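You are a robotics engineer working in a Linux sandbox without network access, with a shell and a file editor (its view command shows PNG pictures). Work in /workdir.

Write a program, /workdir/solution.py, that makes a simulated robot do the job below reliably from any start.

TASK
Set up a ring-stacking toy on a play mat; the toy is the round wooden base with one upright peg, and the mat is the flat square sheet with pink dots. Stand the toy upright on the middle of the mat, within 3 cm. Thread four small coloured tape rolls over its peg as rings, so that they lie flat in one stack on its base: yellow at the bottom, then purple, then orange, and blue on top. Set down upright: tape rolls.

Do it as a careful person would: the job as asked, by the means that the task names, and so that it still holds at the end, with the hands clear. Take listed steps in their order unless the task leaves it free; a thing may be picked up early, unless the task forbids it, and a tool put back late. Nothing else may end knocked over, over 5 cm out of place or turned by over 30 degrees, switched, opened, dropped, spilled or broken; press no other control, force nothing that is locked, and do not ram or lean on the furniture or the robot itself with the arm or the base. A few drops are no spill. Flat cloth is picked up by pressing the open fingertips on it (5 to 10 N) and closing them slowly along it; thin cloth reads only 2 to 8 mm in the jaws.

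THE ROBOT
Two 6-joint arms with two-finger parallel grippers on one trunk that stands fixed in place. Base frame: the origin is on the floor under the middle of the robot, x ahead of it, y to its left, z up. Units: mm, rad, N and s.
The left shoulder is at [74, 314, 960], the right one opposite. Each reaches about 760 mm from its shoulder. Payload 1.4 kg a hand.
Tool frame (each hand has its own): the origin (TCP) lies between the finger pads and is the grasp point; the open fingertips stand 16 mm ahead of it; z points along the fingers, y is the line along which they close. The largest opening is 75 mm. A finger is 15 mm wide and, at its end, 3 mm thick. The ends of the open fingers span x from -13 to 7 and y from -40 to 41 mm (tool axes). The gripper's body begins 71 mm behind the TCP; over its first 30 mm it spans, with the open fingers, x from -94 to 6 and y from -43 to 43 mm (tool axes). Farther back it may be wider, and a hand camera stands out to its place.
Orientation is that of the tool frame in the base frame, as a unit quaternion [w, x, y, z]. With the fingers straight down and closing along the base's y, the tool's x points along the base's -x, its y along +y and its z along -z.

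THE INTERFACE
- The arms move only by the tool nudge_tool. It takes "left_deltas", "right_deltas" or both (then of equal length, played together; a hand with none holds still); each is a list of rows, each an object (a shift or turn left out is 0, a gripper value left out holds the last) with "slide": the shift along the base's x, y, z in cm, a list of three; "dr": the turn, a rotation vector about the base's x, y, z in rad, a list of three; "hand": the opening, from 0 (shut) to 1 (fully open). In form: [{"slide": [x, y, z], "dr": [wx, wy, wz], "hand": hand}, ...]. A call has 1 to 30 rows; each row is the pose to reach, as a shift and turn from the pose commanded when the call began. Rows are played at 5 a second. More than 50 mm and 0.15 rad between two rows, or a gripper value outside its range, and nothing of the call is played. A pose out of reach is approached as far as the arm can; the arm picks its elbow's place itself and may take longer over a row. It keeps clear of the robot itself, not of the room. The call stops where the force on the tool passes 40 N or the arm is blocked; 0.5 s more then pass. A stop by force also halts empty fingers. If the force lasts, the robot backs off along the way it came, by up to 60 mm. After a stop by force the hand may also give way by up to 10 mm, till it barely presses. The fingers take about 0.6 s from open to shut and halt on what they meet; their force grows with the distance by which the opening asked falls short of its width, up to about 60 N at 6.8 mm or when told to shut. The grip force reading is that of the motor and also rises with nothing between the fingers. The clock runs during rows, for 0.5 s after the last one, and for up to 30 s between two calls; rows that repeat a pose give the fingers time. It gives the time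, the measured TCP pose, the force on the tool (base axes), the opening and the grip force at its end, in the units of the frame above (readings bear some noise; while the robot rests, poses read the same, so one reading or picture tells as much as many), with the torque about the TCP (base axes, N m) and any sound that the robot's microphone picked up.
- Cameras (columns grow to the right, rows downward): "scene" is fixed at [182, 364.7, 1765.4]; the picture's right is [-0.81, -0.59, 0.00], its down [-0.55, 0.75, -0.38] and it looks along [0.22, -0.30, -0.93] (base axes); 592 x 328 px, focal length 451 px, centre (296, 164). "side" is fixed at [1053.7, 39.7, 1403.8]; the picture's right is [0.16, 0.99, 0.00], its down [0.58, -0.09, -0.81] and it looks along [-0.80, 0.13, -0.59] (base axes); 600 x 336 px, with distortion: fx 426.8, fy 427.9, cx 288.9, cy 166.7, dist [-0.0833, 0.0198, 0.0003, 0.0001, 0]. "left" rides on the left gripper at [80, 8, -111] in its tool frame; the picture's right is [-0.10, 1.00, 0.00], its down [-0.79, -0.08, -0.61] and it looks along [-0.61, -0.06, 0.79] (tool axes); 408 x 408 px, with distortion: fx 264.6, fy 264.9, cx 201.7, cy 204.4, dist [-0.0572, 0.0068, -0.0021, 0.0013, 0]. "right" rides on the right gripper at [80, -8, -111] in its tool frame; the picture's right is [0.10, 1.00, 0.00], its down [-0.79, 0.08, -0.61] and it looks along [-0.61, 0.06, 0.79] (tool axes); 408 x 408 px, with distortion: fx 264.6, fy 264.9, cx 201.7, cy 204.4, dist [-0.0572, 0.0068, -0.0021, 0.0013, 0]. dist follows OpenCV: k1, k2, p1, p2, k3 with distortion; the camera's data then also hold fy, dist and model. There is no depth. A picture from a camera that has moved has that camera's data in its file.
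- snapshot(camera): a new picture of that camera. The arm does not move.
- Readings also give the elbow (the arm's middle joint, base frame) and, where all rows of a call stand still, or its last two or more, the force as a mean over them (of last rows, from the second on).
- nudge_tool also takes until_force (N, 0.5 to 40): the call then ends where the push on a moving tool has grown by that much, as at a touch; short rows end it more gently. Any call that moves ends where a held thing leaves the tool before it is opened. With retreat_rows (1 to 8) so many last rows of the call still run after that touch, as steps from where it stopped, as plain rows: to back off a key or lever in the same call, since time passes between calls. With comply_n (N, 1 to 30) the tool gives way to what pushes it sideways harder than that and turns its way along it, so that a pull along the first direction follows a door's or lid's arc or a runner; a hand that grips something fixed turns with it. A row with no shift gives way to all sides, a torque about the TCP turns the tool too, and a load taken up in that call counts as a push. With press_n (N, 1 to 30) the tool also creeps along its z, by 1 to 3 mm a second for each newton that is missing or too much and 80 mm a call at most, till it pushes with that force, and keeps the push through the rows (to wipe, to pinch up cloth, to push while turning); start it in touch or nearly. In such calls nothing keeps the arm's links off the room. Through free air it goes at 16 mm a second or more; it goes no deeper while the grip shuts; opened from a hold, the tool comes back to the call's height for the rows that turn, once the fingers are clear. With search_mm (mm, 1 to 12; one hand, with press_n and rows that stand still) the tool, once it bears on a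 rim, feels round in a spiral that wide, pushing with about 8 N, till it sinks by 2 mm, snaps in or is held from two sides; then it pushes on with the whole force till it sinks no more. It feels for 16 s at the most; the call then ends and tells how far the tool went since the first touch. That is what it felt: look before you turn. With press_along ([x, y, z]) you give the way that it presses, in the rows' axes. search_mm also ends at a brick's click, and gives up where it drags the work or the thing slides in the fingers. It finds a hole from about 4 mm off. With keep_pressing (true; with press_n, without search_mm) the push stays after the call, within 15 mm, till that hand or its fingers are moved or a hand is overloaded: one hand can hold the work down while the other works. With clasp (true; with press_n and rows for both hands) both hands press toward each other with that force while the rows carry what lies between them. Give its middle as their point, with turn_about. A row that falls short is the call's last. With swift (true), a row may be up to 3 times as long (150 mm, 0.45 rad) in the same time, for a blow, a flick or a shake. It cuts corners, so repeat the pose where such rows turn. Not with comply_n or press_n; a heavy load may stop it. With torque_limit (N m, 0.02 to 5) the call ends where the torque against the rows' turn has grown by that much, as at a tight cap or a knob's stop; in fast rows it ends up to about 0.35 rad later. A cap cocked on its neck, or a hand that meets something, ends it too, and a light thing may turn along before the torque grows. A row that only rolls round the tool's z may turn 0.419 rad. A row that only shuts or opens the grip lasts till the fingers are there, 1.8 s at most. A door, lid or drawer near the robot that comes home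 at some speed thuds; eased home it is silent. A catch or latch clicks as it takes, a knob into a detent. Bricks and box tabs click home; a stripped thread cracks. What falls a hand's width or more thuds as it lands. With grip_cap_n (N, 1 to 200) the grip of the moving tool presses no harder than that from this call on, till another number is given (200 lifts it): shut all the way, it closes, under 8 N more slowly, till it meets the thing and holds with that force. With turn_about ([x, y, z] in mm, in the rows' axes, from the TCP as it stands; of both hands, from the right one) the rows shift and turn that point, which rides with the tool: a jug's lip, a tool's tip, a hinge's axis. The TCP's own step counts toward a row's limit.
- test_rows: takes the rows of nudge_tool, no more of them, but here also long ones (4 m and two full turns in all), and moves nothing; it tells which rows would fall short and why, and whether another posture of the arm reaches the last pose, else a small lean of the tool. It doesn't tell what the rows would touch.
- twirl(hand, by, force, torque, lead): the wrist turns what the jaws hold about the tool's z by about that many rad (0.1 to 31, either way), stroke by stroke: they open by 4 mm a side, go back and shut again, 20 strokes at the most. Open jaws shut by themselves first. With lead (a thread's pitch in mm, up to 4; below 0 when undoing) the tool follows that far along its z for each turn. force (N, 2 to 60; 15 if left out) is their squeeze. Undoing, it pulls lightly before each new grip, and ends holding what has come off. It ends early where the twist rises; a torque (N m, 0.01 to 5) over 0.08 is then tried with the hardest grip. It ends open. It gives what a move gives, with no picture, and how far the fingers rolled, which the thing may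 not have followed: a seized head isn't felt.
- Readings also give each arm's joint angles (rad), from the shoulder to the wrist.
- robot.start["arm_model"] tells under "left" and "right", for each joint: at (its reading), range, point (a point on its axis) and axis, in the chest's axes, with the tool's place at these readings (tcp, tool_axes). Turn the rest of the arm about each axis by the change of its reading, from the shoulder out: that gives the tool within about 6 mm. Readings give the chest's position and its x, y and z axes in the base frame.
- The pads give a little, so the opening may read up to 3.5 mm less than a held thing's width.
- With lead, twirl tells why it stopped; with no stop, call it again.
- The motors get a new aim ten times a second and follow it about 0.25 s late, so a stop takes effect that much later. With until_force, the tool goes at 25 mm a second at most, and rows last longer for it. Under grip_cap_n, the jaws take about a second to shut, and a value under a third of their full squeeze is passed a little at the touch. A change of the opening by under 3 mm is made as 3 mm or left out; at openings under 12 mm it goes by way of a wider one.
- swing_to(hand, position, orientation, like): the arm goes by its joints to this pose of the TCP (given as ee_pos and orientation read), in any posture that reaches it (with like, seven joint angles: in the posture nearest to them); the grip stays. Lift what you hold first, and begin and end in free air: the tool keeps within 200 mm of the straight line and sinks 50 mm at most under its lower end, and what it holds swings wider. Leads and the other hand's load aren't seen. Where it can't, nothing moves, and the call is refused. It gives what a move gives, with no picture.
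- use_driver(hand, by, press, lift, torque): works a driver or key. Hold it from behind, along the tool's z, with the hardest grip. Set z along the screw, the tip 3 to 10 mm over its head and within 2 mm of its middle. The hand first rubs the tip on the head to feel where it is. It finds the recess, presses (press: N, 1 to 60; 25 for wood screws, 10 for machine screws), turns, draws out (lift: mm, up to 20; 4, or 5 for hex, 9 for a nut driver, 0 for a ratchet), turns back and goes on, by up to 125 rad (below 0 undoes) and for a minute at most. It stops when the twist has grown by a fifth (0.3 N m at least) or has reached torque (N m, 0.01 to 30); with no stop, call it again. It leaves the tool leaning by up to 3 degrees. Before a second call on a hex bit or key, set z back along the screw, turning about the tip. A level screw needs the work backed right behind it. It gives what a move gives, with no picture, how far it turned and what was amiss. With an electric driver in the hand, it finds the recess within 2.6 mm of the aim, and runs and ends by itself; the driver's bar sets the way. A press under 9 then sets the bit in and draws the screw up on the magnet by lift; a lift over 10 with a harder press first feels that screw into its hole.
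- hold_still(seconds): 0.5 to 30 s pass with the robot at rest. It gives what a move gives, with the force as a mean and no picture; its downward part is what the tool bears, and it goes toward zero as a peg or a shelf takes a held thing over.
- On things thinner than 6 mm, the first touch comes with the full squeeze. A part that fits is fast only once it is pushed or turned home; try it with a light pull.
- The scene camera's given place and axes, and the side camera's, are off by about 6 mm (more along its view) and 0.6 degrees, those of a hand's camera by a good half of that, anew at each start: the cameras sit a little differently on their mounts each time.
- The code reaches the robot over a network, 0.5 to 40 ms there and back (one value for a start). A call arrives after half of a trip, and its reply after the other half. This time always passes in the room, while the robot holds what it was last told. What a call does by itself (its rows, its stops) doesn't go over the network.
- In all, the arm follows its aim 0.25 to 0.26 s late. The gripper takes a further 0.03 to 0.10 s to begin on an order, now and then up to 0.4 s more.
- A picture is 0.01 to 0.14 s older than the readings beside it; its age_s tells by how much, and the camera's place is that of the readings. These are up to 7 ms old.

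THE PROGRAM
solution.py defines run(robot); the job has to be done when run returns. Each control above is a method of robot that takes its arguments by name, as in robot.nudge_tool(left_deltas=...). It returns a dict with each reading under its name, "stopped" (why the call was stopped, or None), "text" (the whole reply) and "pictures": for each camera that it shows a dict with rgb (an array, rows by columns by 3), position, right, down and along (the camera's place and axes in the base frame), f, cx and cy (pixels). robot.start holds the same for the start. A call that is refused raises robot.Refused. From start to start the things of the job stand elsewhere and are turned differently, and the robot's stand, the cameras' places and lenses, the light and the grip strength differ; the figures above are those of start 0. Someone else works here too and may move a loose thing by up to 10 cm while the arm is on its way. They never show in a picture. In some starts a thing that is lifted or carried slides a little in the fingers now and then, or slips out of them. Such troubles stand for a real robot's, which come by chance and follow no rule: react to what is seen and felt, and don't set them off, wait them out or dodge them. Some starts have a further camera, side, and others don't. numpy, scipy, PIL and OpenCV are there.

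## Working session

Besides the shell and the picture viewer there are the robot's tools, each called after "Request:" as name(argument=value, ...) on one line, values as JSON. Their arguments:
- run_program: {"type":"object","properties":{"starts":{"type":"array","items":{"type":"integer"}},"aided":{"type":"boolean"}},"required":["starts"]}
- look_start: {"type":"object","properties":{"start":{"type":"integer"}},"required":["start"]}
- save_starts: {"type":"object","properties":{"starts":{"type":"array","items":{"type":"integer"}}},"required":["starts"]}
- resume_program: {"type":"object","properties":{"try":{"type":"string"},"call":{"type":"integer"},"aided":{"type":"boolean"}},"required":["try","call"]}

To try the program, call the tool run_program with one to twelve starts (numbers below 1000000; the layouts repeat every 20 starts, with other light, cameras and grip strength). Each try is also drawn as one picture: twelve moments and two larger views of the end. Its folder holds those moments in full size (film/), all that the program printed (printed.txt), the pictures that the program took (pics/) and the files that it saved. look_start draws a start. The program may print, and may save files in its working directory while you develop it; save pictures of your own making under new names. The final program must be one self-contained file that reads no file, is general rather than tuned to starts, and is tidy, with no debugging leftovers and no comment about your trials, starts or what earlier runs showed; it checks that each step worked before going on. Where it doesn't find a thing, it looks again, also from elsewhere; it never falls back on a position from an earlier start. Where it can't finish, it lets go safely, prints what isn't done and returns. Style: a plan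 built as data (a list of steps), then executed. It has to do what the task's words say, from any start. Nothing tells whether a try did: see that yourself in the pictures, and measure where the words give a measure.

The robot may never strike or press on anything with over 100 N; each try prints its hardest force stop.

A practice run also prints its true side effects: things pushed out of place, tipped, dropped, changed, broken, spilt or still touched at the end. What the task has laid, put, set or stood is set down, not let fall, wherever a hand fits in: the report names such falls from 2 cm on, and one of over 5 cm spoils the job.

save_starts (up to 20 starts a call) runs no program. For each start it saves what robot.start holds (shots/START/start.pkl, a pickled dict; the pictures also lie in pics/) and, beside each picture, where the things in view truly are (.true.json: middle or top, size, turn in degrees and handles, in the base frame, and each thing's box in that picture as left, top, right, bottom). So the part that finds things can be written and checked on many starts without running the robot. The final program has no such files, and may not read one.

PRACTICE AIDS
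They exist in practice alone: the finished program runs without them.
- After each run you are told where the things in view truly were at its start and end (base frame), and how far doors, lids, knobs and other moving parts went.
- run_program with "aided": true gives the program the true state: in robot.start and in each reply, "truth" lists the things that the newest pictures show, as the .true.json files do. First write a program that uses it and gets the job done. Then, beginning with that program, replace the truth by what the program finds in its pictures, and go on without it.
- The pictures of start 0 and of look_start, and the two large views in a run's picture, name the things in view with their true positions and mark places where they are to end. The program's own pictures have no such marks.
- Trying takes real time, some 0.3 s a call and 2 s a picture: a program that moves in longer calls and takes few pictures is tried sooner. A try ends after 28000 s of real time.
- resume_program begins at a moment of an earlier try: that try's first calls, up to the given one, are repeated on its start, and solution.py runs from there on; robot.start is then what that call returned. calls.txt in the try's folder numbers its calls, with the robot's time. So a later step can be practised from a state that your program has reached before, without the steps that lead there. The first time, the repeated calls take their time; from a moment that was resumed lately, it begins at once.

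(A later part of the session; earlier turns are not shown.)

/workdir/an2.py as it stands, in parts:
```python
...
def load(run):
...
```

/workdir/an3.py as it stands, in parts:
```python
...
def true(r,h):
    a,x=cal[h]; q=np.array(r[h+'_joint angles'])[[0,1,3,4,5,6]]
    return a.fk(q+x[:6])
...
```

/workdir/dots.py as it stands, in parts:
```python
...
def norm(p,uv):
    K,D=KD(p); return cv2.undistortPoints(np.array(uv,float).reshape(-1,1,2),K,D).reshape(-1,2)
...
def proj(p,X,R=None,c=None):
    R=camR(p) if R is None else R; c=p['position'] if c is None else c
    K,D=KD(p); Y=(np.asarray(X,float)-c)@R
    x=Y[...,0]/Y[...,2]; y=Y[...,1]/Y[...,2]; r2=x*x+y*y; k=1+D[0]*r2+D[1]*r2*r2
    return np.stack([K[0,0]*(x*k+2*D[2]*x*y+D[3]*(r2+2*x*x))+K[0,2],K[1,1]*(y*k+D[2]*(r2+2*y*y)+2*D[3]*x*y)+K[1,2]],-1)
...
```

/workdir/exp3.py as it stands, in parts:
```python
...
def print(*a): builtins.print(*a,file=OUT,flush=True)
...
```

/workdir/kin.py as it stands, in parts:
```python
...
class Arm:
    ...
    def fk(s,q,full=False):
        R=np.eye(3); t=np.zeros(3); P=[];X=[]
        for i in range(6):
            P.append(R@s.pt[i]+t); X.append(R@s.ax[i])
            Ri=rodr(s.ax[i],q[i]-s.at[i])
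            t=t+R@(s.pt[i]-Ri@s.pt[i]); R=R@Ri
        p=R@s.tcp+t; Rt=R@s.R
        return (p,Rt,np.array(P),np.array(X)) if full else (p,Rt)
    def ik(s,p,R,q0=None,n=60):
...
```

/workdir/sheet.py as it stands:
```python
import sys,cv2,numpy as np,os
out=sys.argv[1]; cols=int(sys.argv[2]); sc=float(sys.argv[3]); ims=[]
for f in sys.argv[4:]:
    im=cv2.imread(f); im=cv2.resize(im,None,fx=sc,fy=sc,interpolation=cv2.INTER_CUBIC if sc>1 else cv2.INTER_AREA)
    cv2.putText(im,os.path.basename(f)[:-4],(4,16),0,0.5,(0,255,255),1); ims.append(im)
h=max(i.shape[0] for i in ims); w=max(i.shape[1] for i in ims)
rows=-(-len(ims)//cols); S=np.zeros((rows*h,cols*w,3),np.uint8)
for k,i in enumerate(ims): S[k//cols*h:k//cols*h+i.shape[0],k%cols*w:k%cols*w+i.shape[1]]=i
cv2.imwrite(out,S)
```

```bash
cd /workdir; sed 's/ F .*//; s/  */ /g' runs/004_start2/out.txt | head -86; grep unreach runs/004_start2/out.txt; P=runs/004_start2/pics; python3 sheet.py v/a.png 4 1 $(ls $P/*.png | tail -n +7 | head -16)
```

```text
right [505. 50. 890.] err [-3.7 0.1 3.3] [0.2 0.2 0. ]
[0, 0, 0] moved [ 0. -0.1 0.1] [0.1 0. 0. ] [0.1 0. 0. ]
[0, 0, -20] moved [ 2.9 1.5 -16.6] [-0.1 0. -0.1] [ 0. -0.1 -0.1]
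[0, 0, -20] moved [ 1.4 1.1 -17.2] [-0.1 -0.1 -0.3] [-0.1 -0.1 -0.2]
[0, 0, -20] moved [ 0.5 0.7 -19.9] [0. 0. 0.] [-0.1 -0.2 -0.2]
[0, 0, -20] moved [ -0.1 -0.1 -19.2] [ 0. -0.1 0. ] [ 0. -0.1 -0.3]
[0, 0, -5] moved [ 0.2 0.4 -5.3] [ 0. -0.1 -0.1] [-0.1 -0.1 -0.2]
[0, 0, -2] moved [ 0.5 -0.9 -2.6] [-0.4 -0.7 -0.8] [ 0. -0.1 -0.2]
[0, 0, -2] moved [ 0.3 0.5 -0.4] [-0.1 0. -0.1] [ 0. -0.2 -0.2]
[0, 0, 2] moved [ 0.1 -0.1 0.1] [-0.1 0. -0.1] [ 0. -0.1 -0.1]
[0, 0, 2] moved [0. 0. 0.1] [0.1 0. 0. ] [ 0. 0. -0.1]
[0, 0, 2] moved [-0.6 -0.6 0.4] [0. 0.1 0.1] [0.1 0. 0.1]
[0, 0, 2] moved [-0.7 -0.3 0.5] [0.1 0.1 0. ] [0. 0. 0.]
[0, 0, 2] moved [-0.2 -0.4 0.3] [0.1 0. 0.1] [0.1 0. 0. ]
[0, 0, 2] moved [-0.7 -0.3 0. ] [0.1 0. 0. ] [0.1 0. 0.2]
[0, 0, 20] moved [-2.6 -2.7 8.8] [0.1 0.1 0.2] [0.1 0.1 0.3]
[0, 0, 40] moved [ 1.8 0.2 39.7] [-0.3 0.4 -0.1] [0.1 0.1 0.2]
[0, 0, -20] moved [ 0.4 0.8 -12.9] [0. 0. 0.1] [-0.1 0. 0.1]
[2, 0, 0] moved [ 1.3 -0.4 0.5] [0.1 0.1 0.3] [0. 0.1 0.2]
[2, 0, 0] moved [2.8 1.6 5.4] [0. 0.1 0.2] [ 0.1 -0.1 -0.2]
[2, 0, 0] moved [2.7 1.2 4.3] [0. 0. 0.1] [ 0.2 -0.1 0. ]
[2, 0, 0] moved [ 1.9 0.1 -1.4] [0. 0. 0.1] [0.1 0. 0.1]
[2, 0, 0] moved [ 2.2 -0.1 0.9] [0. 0. 0.1] [0.1 0. 0.1]
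[-2, 0, 0] moved [-1.6 0. -1.8] [ 0.2 -0.8 -0.7] [-0.1 -0.1 -0.1]
[-2, 0, 0] moved [-3.2 -1.5 -6.3] [ 0. 0. -0.1] [0. 0. 0.]
[-2, 0, 0] moved [-2.2 -0.7 -3.5] [ 0.1 -0.3 -0.2] [0. 0. 0.1]
[-2, 0, 0] moved [-2.1 -0.7 -1.5] [-0.1 0.1 -0.1] [-0.1 0. 0.1]
[-2, 0, 0] moved [-1.7 -0.5 -0.2] [0. 0. 0.] [-0.1 0. 0.1]
[-2, 0, 0] moved [-1.7 0.3 0.8] [-0.1 0. 0. ] [-0.1 0. 0.1]
[0, 2, 0] moved [-0.8 0.9 -0.3] [0. 0.1 0.2] [0. 0.1 0.2]
[0, 2, 0] moved [0.2 2.1 1.9] [0. 0.1 0.1] [0. 0.1 0.2]
[0, 2, 0] moved [0.5 2.8 3.6] [0. 0.1 0.1] [0.8 0.7 1.1]
[0, 2, 0] moved [0. 2. 2.7] [0.1 0.1 0.2] [0. 0.1 0. ]
[0, 2, 0] moved [1.2 4. 4.1] [0. 0.1 0.1] [0. 0.1 0. ]
[0, -2, 0] moved [-0.8 -0.9 -1.3] [ 0. -0.8 -1.1] [-0.1 0. -0.2]
[0, -2, 0] moved [ 0. -1.6 -1.5] [ 0. -0.1 -0.1] [ 0. 0. -0.1]
[0, -2, 0] moved [-1.3 -2.1 -4.5] [-0.1 -0.1 -0.1] [ 0. -0.1 0. ]
[0, -2, 0] moved [-0.9 -1.4 -3.2] [-0.1 0.1 -0.4] [ 0. -0.1 0.1]
[0, -2, 0] moved [-1. -1.3 -1.5] [ 0. -0.1 -0.1] [ 0. -0.1 0.1]
[0, -2, 0] moved [ 0.4 -3.3 -0.6] [ 0. -0.1 -0.1] [ 0. -0.1 0.1]
right [505. 50. 900.] err [ 5.2 1.9 19.2] [ 1.7 -2.3 -0.1]
right [ 300. -400. 980.] err [ -1.2 -2.4 -12.5] [0.4 1.5 0.4]
left [505. 50. 890.] err [-2.1 -0.4 1.6] [-0.8 -0.1 0.3]
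[0, 0, 0] moved [-0.2 -0.5 0. ] [0. 0. 0.] [ 0. 0.1 -0.1]
[0, 0, -20] moved [ 1.7 -0.7 -16.6] [-0.2 -0.3 0. ] [-0.1 0.1 -0.1]
[0, 0, -20] moved [ 0.6 0.2 -19.1] [-0.3 -0.2 -0.2] [ 0. 0.1 -0.1]
[0, 0, -20] moved [ 1. -1.3 -18.8] [0. 0.1 0.1] [-0.1 0.1 -0.2]
[0, 0, -20] moved [ 0. -0.1 -19.1] [0.1 0.1 0.1] [-0.1 0.1 -0.2]
[0, 0, -5] moved [-0.6 0.9 -5.2] [-0.1 -0.3 0.1] [-0.1 0.1 -0.1]
[0, 0, -2] moved [ 0.4 -0.3 -1.8] [0. 0.1 0. ] [-0.1 0.1 -0.2]
[0, 0, -2] moved [ 0.5 -0.4 -1.4] [0. 0.1 0. ] [-0.1 0. -0.2]
[0, 0, 2] moved [0. 0.3 0.4] [-0.1 -0.1 -0.3] [ 0. 0.1 -0.1]
[0, 0, 2] moved [-0.6 -0.3 0.5] [ 0.1 0.3 -0.2] [0. 0. 0.]
[0, 0, 2] moved [-0.1 0.6 0.1] [0.1 0. 0. ] [ 0. 0. -0.1]
[0, 0, 2] moved [-0.3 0.2 1.6] [-0.1 -0.2 -0.2] [0.1 0. 0.1]
[0, 0, 2] moved [-0.9 0.5 0.1] [0. 0. 0.] [ 0.1 -0.1 0.1]
[0, 0, 2] moved [-0.5 0.9 0.8] [ 0.1 -0.1 0. ] [0.1 0. 0.1]
[0, 0, 20] moved [-2.8 1.5 10.2] [0.7 0.3 0.6] [ 0.2 -0.1 0.2]
[0, 0, 40] moved [ 0.8 0. 40.7] [0.1 0. 0. ] [ 0.1 -0.1 0.2]
[0, 0, -20] moved [ 2.8 -2.4 -9.1] [-0.3 -0.4 0.1] [ 0. 0. -0.1]
[2, 0, 0] moved [0.6 0.5 0.6] [ 0.1 -0.1 0. ] [0.1 0. 0.1]
[2, 0, 0] moved [ 2. -0.9 1.6] [0. 0. 0.1] [0.1 0. 0. ]
[2, 0, 0] moved [ 1.5 -0.1 0. ] [0.1 0. 0.1] [0.1 0. 0. ]
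[2, 0, 0] moved [ 1.8 0.7 -0.4] [0. 0. 0.] [ 0.5 -0.4 0.9]
[2, 0, 0] moved [ 1.5 -0.4 0.4] [ 0.5 -0.3 -0.2] [ 0.4 0.1 -0.2]
[-2, 0, 0] moved [-0.4 -0.8 -0.2] [0.1 0.1 0. ] [-0.1 0. -0.1]
[-2, 0, 0] moved [-2.6 1.5 -4.4] [-0.1 0.3 -0.4] [0. 0. 0.]
[-2, 0, 0] moved [-3.6 1.8 -5.6] [ 0. 0. -0.1] [-0.1 0. 0.1]
[-2, 0, 0] moved [-1.7 0.7 -0.3] [ 0. 0.2 -0.1] [0. 0. 0.1]
[-2, 0, 0] moved [-1.3 -0.2 -0.1] [-0.1 0.2 -0.3] [-0.1 0. 0.1]
[-2, 0, 0] moved [-1.1 0.7 0.3] [0. 0. 0.2] [-0.1 -0.1 0. ]
[0, 2, 0] moved [-0.6 0.7 0. ] [-0.3 0.6 -0.5] [-0.1 0. 0.1]
[0, 2, 0] moved [0. 0.6 0.9] [0. 0. 0.] [0. 0. 0.]
[0, 2, 0] moved [-0.9 2. -0.5] [0. 0. 0.] [-0.1 0. 0.1]
[0, 2, 0] moved [ 0. 1.3 -1. ] [ 0. 0.1 -0.1] [0. 0. 0.1]
[0, 2, 0] moved [-0.9 1.7 0.5] [-0.1 0.1 -0.3] [0. 0.1 0. ]
[0, -2, 0] moved [-0.3 0.1 -0.1] [ 0.1 -0.1 0.1] [0.1 0. 0.2]
[0, -2, 0] moved [ 1.7 -2.9 4.9] [ 0.2 -0.1 0.2] [0. 0. 0.1]
[0, -2, 0] moved [ 0.8 -1.6 2.7] [ 0. -0.1 0. ] [0.1 0. 0.1]
[0, -2, 0] moved [ 0.2 -1.4 1.9] [0.1 0. 0.1] [ 0. -0.1 0. ]
[0, -2, 0] moved [ 0.6 -1.3 0.6] [ 0.2 -0.2 0.5] [ 0. -0.1 0. ]
[0, -2, 0] moved [-0.2 -2.7 -0.8] [ 0. -0.1 0. ] [ 0. -0.1 0. ]
left [505. 50. 900.] err [-0.9 -0.6 -3.6] [0.1 0.1 0. ]
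left [300. 450. 980.] err [-0.2 0.6 -0.7] [-0.5 0.9 -0.4]
left [490. 164. 900.] err [-2.7 1.8 2.5] [-0.7 -0.2 0.4]
left [490. 164. 830.] err [ 5.2 -2.9 5.7] [-0.2 -1. -0.3]
unreachable right [565. -92. 900.] 100 -20
```

View /workdir/v/a.png

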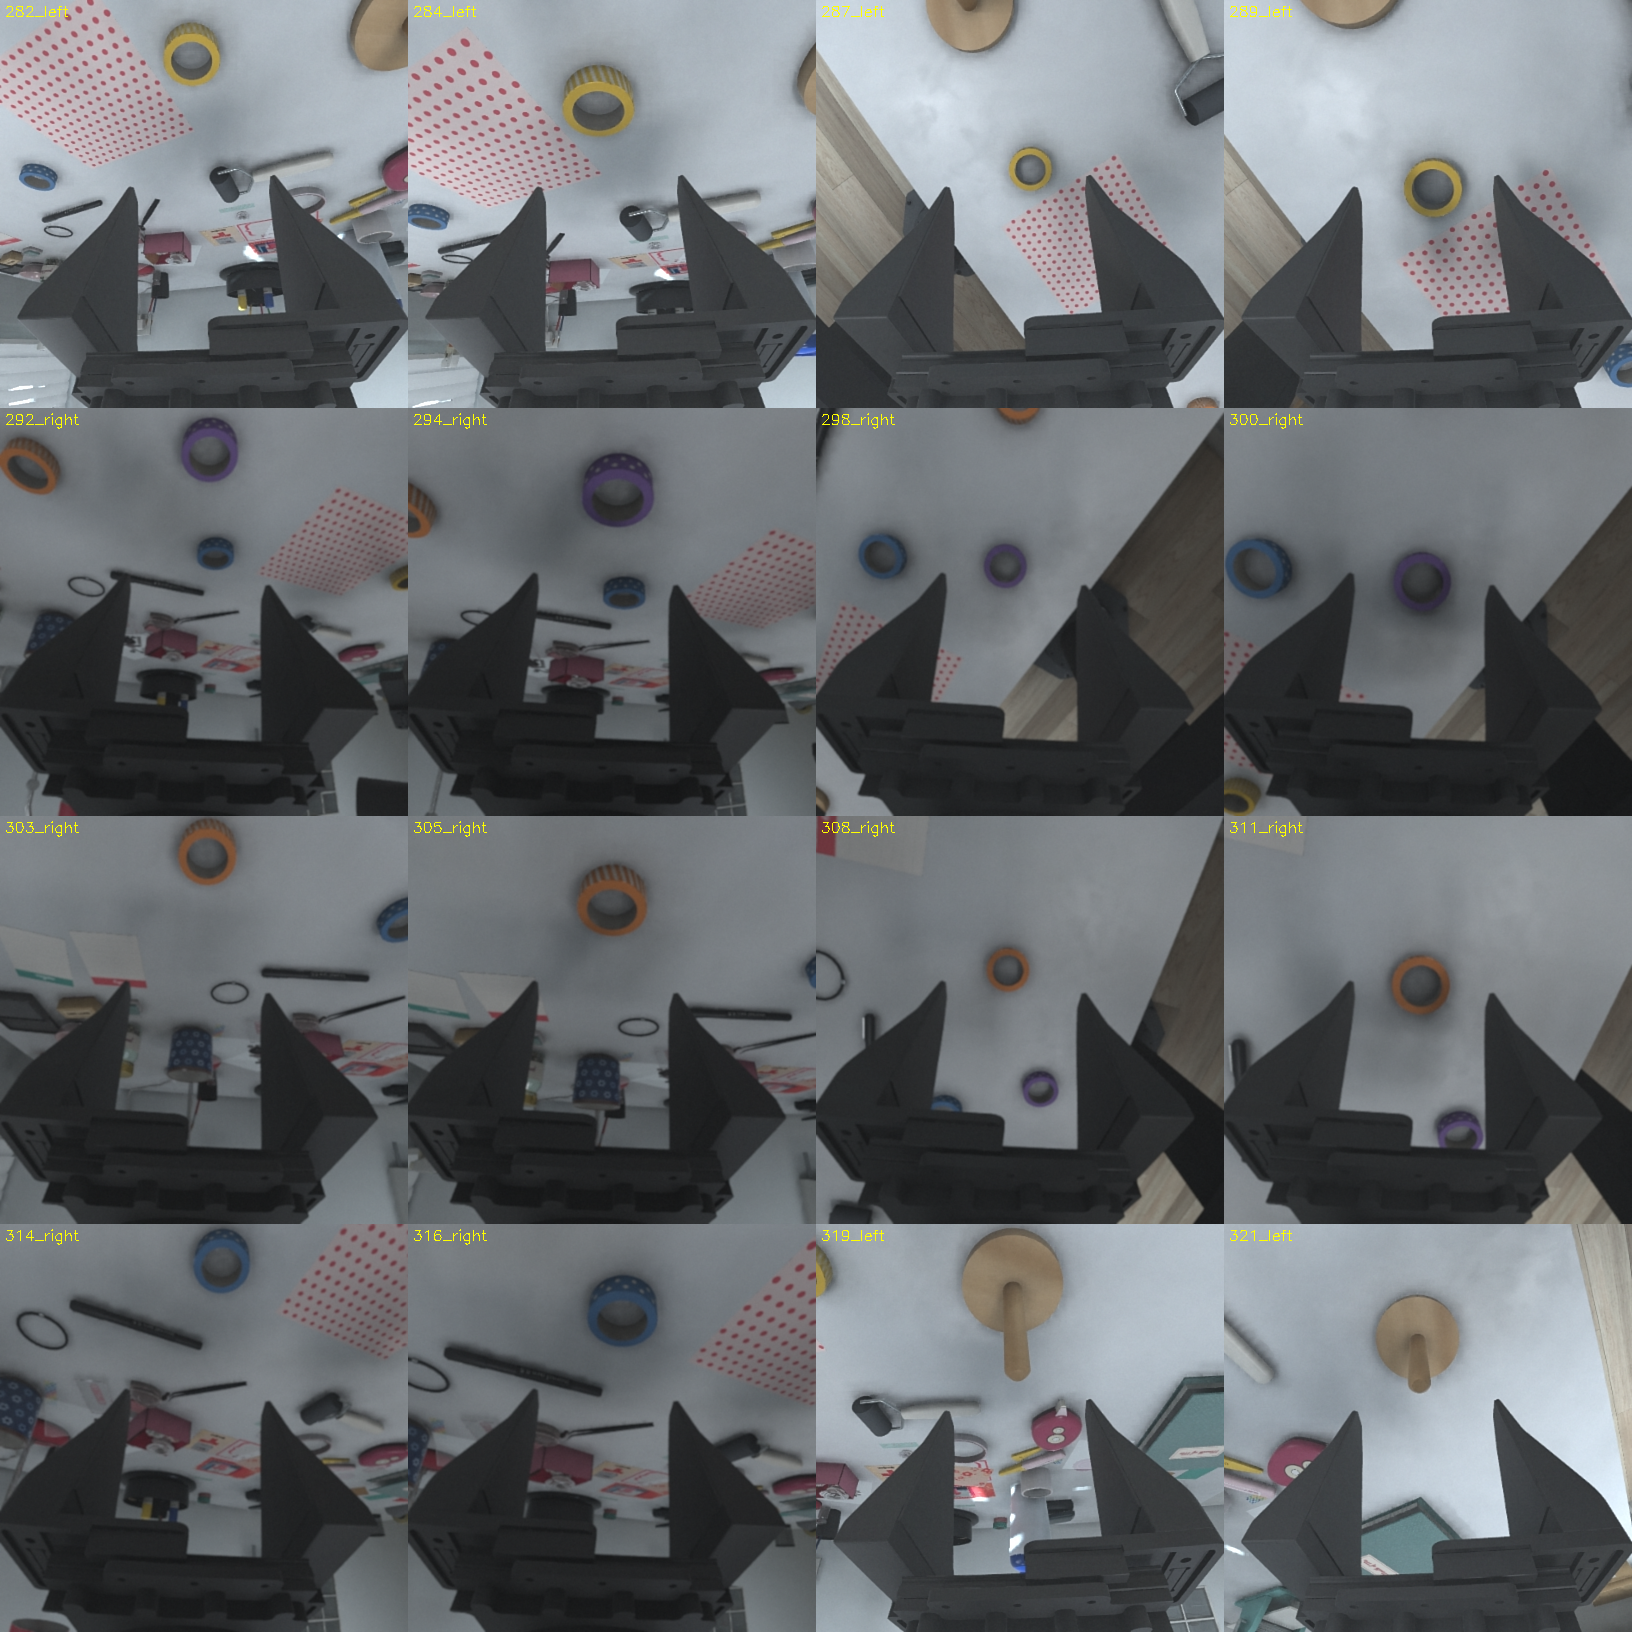

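```bash
cd /workdir; cat > an4.py <<'E'
from dots import *
from kin import Arm
np.set_printoptions(precision=1,suppress=True,linewidth=200)
def lags(run):
    L=pickle.load(open(run+'/log.pkl','rb')); s=L[0][2]; out={}
    for h in('right','left'):
        a=Arm(s,h); p,R=a.fk(a.at); qp=a.at.copy(); qc0=qp.copy(); rec=[]
        for n,k,r in L[1:]:
            if n=='nudge_tool' and h+'_deltas' in k:
                rows=k[h+'_deltas']
                def at(row): return p+10*np.array(row.get('slide',[0,0,0])),Rot.from_rotvec(row.get('dr',[0,0,0])).as_matrix()@R
                q=np.array(r[h+'_joint angles'])[a.idx]
                qb=a.ik(*at(rows[-2]),q)[0] if len(rows)>1 else qc0
                p,R=at(rows[-1]); qc,ok=a.ik(p,R,q)
                rec.append((q,qc,q-qp,qc-qb,r[h+'_force'],np.array(r[h+'_ee_pos'])-a.fk(q)[0])); qp=q; qc0=qc
        out[h]=rec
    return out
if __name__=='__main__':
    o=lags('runs/004_start2')
    for q,qc,dq,dc,F,e in o['right'][:42]: print('dcmd',dc*1000,'dq',dq*1000,'lag',(qc-q)*1000)
    for run in ['runs/004_start2','runs/003_start18','runs/003_start3','runs/003_start11']:
        o=lags(run)
        for h in o:
            lag=np.array([r[1]-r[0] for r in o[h]])*1000; dc=np.array([r[3] for r in o[h]])*1000; dq=np.array([r[2] for r in o[h]])*1000
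            f=lambda sg,fn:np.array([fn(lag[(dc[:,j]*sg>3)&(dq[:,j]*sg>20),j]) for j in range(6)])
            print(run,h,'+',f(1,np.mean),f(1,np.std),'-',f(-1,np.mean),f(-1,np.std),'fkerr',np.abs([r[5] for r in o[h]]).max(0))
E
python3 an4.py 2>&1 | sed 's/  */ /g'
```

```text
dcmd [ -9.7 78.7 -69.1 -63.6 0.8 -83.6] dq [ -84.2 696.8 -618.1 -562.3 7.8 -746.4] lag [ -3.8 18.5 -18. -2.3 1.1 -6. ]
dcmd [0. 0. 0. 0. 0. 0.] dq [0. 0. 0. 0. 2. 0.] lag [ -3.8 18.5 -18. -2.3 -0.9 -6. ]
dcmd [ 0. 1.3 36.9 -37.7 0. -0. ] dq [ -2. 5. 62. -77. 0. 0.] lag [-1.8 10.6 4.4 -6.6 -1. -6. ]
dcmd [ 0. 5.1 30. -34.7 0. -0. ] dq [ 0. 4. 64. -74. 0. 2.] lag [-1.8 13.2 7.6 -6.3 -1. -8. ]
dcmd [ 0. 8.3 24.2 -32.1 0. -0. ] dq [ 0. 19. 44. -61. 0. 0.] lag [ -1.8 8.8 15.8 -12. -1. -8. ]
dcmd [ 0. 11.3 18.9 -29.9 0. -0. ] dq [ 0. 14. 52. -69. 0. 0.] lag [-1.8 15.4 5.4 -5.3 -1. -8. ]
dcmd [ 0. 3. 4.4 -7.3 0. -0. ] dq [ 0. 7. 7. -14. 0. 0.] lag [-1.8 14.5 6.9 -6. -1. -8. ]
dcmd [ 0. 1.2 1.7 -2.9 0. -0. ] dq [-1. 3. 7. -7. 0. -2.] lag [-0.8 14.1 3.1 -4.8 -1. -6. ]
dcmd [ 0. 1.3 1.6 -2.9 0. -0. ] dq [ 0. 2. 4. -4. 0. 0.] lag [-0.8 14.7 2.3 -6.6 -1. -6. ]
dcmd [-0. -1.3 -1.6 2.9 -0. 0. ] dq [0. 0. 0. 0. 0. 0.] lag [-0.8 12.2 -1. -0.8 -1. -6. ]
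dcmd [-0. -1.3 -1.6 2.9 -0. 0. ] dq [0. 0. 0. 0. 0. 0.] lag [-0.8 9.7 -4.3 4.9 -1. -6. ]
dcmd [-0. -1.2 -1.7 2.9 -0. 0. ] dq [-2. 0. -4. 9. 0. 0.] lag [ 1.2 7.3 -3.9 1.9 -0.9 -6. ]
dcmd [-0. -1.2 -1.7 2.9 -0. 0. ] dq [ 0. 0. -2. 3. 0. 0.] lag [ 1.2 4.9 -5.3 4.8 -0.9 -6. ]
dcmd [-0. -1.2 -1.7 2.9 -0. 0. ] dq [ 0. 0. -3. 6. 0. 0.] lag [ 1.2 2.6 -5.9 4.7 -0.9 -6. ]
dcmd [-0. -1.2 -1.7 2.9 -0. 0. ] dq [ 0. 0. -2. 5. 0. 0.] lag [ 1.2 0.2 -7.5 5.7 -0.9 -6. ]
dcmd [ -0. -10.5 -20.1 30.3 0. 0. ] dq [ 0. -2. -38. 61. -2. -2.] lag [ 1.2 -18.6 -10.7 6.7 1.1 -3.9]
dcmd [ -0. -6.7 -66.3 72. 0. 0. ] dq [ -2. -21. -123. 140. 0. 0.] lag [ 3.2 -16.5 -11.4 9.2 1.1 -3.9]
dcmd [ 0. 4. 32.1 -35.9 0. 0. ] dq [ 2. 2. 51. -58. 0. 0.] lag [ 1.2 -11.9 4.6 -6.2 1.1 -3.9]
dcmd [ -2.3 9.3 -17.4 7.9 -1.1 -2.1] dq [-2. 0. -2. -2. 0. -1.] lag [ 0.9 -2.6 -10.8 3.7 0. -5. ]
dcmd [ -2.3 10. -18.7 8.6 -1.1 -2.1] dq [ -2. -2. -17. 5. 0. 0.] lag [ 0.6 9.4 -12.5 7.3 -1.1 -7.1]
dcmd [ -2.3 10.2 -19.4 9.1 -1.1 -2. ] dq [ 0. 6. -23. 9. 0. -2.] lag [-1.8 13.6 -8.8 7.5 -2.3 -7.1]
dcmd [ -2.3 10.7 -20.3 9.6 -1.1 -2. ] dq [ -3. 12. -21. 9. -2. -2.] lag [-1.1 12.3 -8.1 8.1 -1.3 -7.1]
dcmd [ -2.3 11. -20.9 9.9 -1.1 -2. ] dq [ -2. 10. -22. 12. 0. -3.] lag [-1.3 13.4 -7.1 6. -2.4 -6.1]
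dcmd [ 2.3 -10.4 19.6 -9. 1.1 2. ] dq [2. 0. 5. 0. 0. 0.] lag [-1.1 3. 7.5 -3. -1.3 -4.1]
dcmd [ 2.3 -10.6 20.1 -9.4 1.1 2. ] dq [ 0. 2. 23. -7. 0. 2.] lag [ 1.3 -9.6 4.6 -5.4 -0.2 -4.1]
dcmd [ 2.3 -10.3 19.5 -9. 1.1 2. ] dq [ 2. -2. 13. -5. 0. 0.] lag [ 1.6 -17.9 11.1 -9.5 0.9 -2.1]
dcmd [ 2.3 -10.4 19.5 -9.2 1. 2.1] dq [ 0. -8. 23. -11. 0. 0.] lag [ 3.9 -20.3 7.6 -7.6 1.9 -0. ]
dcmd [ 2.3 -9.9 18.6 -8.8 1.1 2.1] dq [ 1. -13. 23. -12. 2. 0.] lag [ 5.2 -17.2 3.2 -4.4 1. 2. ]
dcmd [ 2.3 -9.4 17.5 -8.1 1.1 2.1] dq [ 2. -8. 12. -3. 0. 0.] lag [ 5.6 -18.6 8.7 -9.5 2.1 4.1]
dcmd [ 3. 7.1 -13.2 6. 1.4 2.7] dq [ 2. 0. 2. -2. 0. 1.] lag [ 6.5 -11.5 -6.5 -1.5 3.4 5.8]
dcmd [ 3. 7.6 -14.1 6.5 1.4 2.6] dq [ 3. 0. -7. 2. 0. 4.] lag [ 6.5 -3.9 -13.7 2.9 4.9 4.4]
dcmd [ 3. 7.9 -14.7 6.8 1.4 2.6] dq [ 4. 0. -12. 3. 0. 3.] lag [ 5.5 4. -16.4 6.7 6.3 4. ]
dcmd [ 2.9 8. -14.9 6.9 1.4 2.6] dq [ 3. 0. -14. 5. 0. 2.] lag [ 5.4 11.9 -17.3 8.6 7.7 4.5]
dcmd [ 2.9 8.4 -16. 7.7 1.4 2.5] dq [ 4. 7. -28. 11. 0. 3.] lag [ 4.3 13.3 -5.4 5.3 9.2 4. ]
dcmd [-2.9 -7.8 14.6 -6.7 -1.4 -2.5] dq [0. 0. 3. 0. 0. 0.] lag [ 1.4 5.6 6.3 -1.3 7.7 1.5]
dcmd [-2.9 -7.7 14.6 -6.8 -1.4 -2.6] dq [-4. 1. 9. -2. 0. -1.] lag [ 2.5 -3.2 11.8 -6.1 6.4 -0.1]
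dcmd [-2.9 -7.8 14.7 -6.8 -1.4 -2.6] dq [-1. 0. 14. -5. 0. 0.] lag [ 0.5 -11. 12.5 -7.9 5. -2.6]
dcmd [-3. -7.8 14.7 -6.8 -1.4 -2.6] dq [ 0. -1. 14. -7. 0. -2.] lag [ -2.4 -17.8 13.2 -7.8 3.6 -3.2]
dcmd [-3. -7.6 14.2 -6.6 -1.3 -2.6] dq [ 0. -4. 12. -4. 0. 0.] lag [ -5.4 -21.4 15.4 -10.3 2.3 -5.9]
dcmd [-3. -7.4 13.8 -6.4 -1.4 -2.6] dq [-7. -5. 14. -3. 0. -4.] lag [ -1.4 -23.8 15.2 -13.7 0.8 -4.5]
dcmd [ -1.1 40.2 -186.9 147. -0.5 -1. ] dq [ -4. 9. -300. 241. -2. -5.] lag [ 0.5 13.5 7.2 6.7 1.8 -1.4]
dcmd [-56.6 -53.8 65.3 6.6 0.3 -0.9] dq [-1064. -1018. 1256. 132. 6. -12.] lag [-4.8 -7.1 0.6 7.3 -4.5 -0.4]
runs/004_start2 right + [ 3.2 12. 5. 5.6 9.2 7.3] [2. 3.5 4.6 5.1 0.4 0.7] - [ -2.9 -11.8 -8.6 -3.8 -5. -5.6] [1.9 3. 6.3 4.6 1. 0.3] fkerr [0.7 0.8 1. ]
runs/004_start2 left + [ 1.9 14.1 -1.6 6.6 8.4 3.4] [2.6 4.3 7.1 8.2 0.3 1.8] - [ -2.7 -10.1 -15. 1. -6.3 -6.3] [1.4 3.9 8.9 8. 0.9 0.2] fkerr [0.5 0.7 0.6]
runs/003_start18 right + [ 1.9 12.4 6.4 4.6 5. 4.9] [0.7 4.7 4.2 4.9 1.4 1.8] - [ -2.2 -13.5 -7.6 -2.2 -6.2 -5.4] [1.2 5.3 9.3 3.9 2.2 1.6] fkerr [0.6 0.3 0.7]
runs/003_start18 left + [ 2.8 11. 6.4 7. 5.2 4.3] [1.3 2.6 5.1 4. 2.1 3. ] - [ -2.1 -11.9 -11.2 -5.5 -4.7 -2.8] [1.2 3.6 4. 4.1 1.9 2.5] fkerr [0.4 0.5 0.7]
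runs/003_start3 right + [ 2.8 10.9 5.5 8.1 5.8 5.7] [1.4 4.5 5.3 3.3 2.8 1.4] - [ -3.1 -10.9 -11.3 -5. -6.4 -5.1] [0.8 2.8 7.5 7.1 2.4 1.2] fkerr [0.8 0.5 0.8]
runs/003_start3 left + [ 3.9 10.5 4.6 7. 4.7 5.1] [1.2 3.8 3.9 2.5 1.3 2.3] - [-3.5 -9.5 -9.1 -4.5 -4.7 -4.6] [2.3 2.1 5. 4.1 2. 2.9] fkerr [0.5 0.6 0.6]
runs/003_start11 right + [ 3. 11.7 4.9 3.2 4.8 5.5] [2.1 3.9 4.1 3.5 2.8 2.9] - [ -2.8 -11.3 -9.5 -5.2 -6. -6. ] [2.5 4.2 5.7 3.8 2.6 2.5] fkerr [0.6 0.8 0.7]
runs/003_start11 left + [ 2.2 10.1 7.5 6.5 4.9 6.4] [2.3 4.4 4.4 6.4 3.6 2.2] - [ -1.2 -11.8 -6.2 -6.6 -6.1 -5.6] [ 1.2 3.3 10.3 3.7 2.6 3.2] fkerr [0.9 0.6 0.6]
```

```bash
cd /workdir; cat > col.py <<'E'
from dots import *
import json
def rect(p,z,x0,x1,y0,y1,res):
    g=np.stack(np.meshgrid(np.arange(x0,x1,res),np.arange(y0,y1,res)),-1)
    uv=proj(p,np.dstack([g,np.full(g.shape[:2],z)])).astype(np.float32)
    return cv2.remap(p['rgb'],uv[...,0],uv[...,1],cv2.INTER_LINEAR)
def white(rgb):
    f=rgb.reshape(-1,3).astype(float)+1; I=f.mean(1); n=f/I[:,None]
    ok=(I>np.percentile(I,55))&(I<245); w=np.ones(3)
    for t in(0.25,0.12,0.06):
        k=ok&(np.abs(n-w).max(1)<t); w=np.median(n[k],0)
    return w
rows=[];S={}
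for s in range(20):
    d=pickle.load(open(f'shots/{s}/start.pkl','rb')); T=json.load(open(f'shots/{s}/pics/000_scene.true.json'))['things']
    rolls=[t for t in T if t['name']=='washi tape roll']; st=[t for t in T if t['name']=='tape roll stand']; mt=[t for t in T if 'dotted' in t['name']]
    row=[]
    for cam in('scene','side'):
        p=d['pictures'][cam]; w=white(p['rgb'])
        for name,t in zip(['y','p','o','b','w','m'],rolls+st+mt):
            c=t['centre']; H=50 if name not in 'wm' else (75 if name=='w' else 125); z={'w':762,'m':750}.get(name,765)
            im=rect(p,z,c[0]-H,c[0]+H,c[1]-H,c[1]+H,H/37.5)[:75,:75]; row.append(im)
            f=im/w+1; I=f.mean(2); ch=np.dstack([(f[...,0]-f[...,1])/2**.5,(f[...,0]+f[...,1]-2*f[...,2])/6**.5])/(I[...,None]+10)
            sat=np.linalg.norm(ch,axis=2)[15:60,15:60]; k=sat>np.percentile(sat,88 if name not in 'wm' else 50)
            m=ch[15:60,15:60][k].mean(0)
            S.setdefault(name,[]).append((np.degrees(np.arctan2(m[1],m[0])),np.linalg.norm(m),I[15:60,15:60][k].mean()/np.median(I)))
    rows.append(np.hstack(row))
cv2.imwrite('v/a.png',np.hstack([np.vstack(rows[:10]),np.vstack(rows[10:])])[:,:,::-1])
for k,v in S.items():
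    v=np.array(v); print(k,'hue',np.percentile(v[:,0],[10,25,50,75,90]),'sat',np.percentile(v[:,1],[10,25,50,75,90]),'I',np.percentile(v[:,2],[10,50,90]))
E
python3 col.py
```

```text
y hue [71.39 72.31 72.96 73.29 73.61] sat [0.32 0.34 0.37 0.4  0.41] I [0.61 0.72 0.8 ]
p hue [-63.48 -62.51 -60.41 -58.92 -57.58] sat [0.13 0.16 0.18 0.19 0.2 ] I [0.53 0.57 0.73]
o hue [49.51 51.03 51.5  51.94 52.26] sat [0.31 0.33 0.37 0.39 0.4 ] I [0.6  0.65 0.7 ]
b hue [-117.68 -117.34 -116.92 -116.31 -115.56] sat [0.17 0.21 0.23 0.25 0.26] I [0.54 0.57 0.62]
w hue [61.23 61.42 61.66 61.81 62.11] sat [0.24 0.25 0.26 0.26 0.27] I [0.67 0.69 0.73]
m hue [30.96 32.38 33.2  34.24 35.76] sat [0.12 0.13 0.14 0.14 0.15] I [0.91 0.94 0.97]
```

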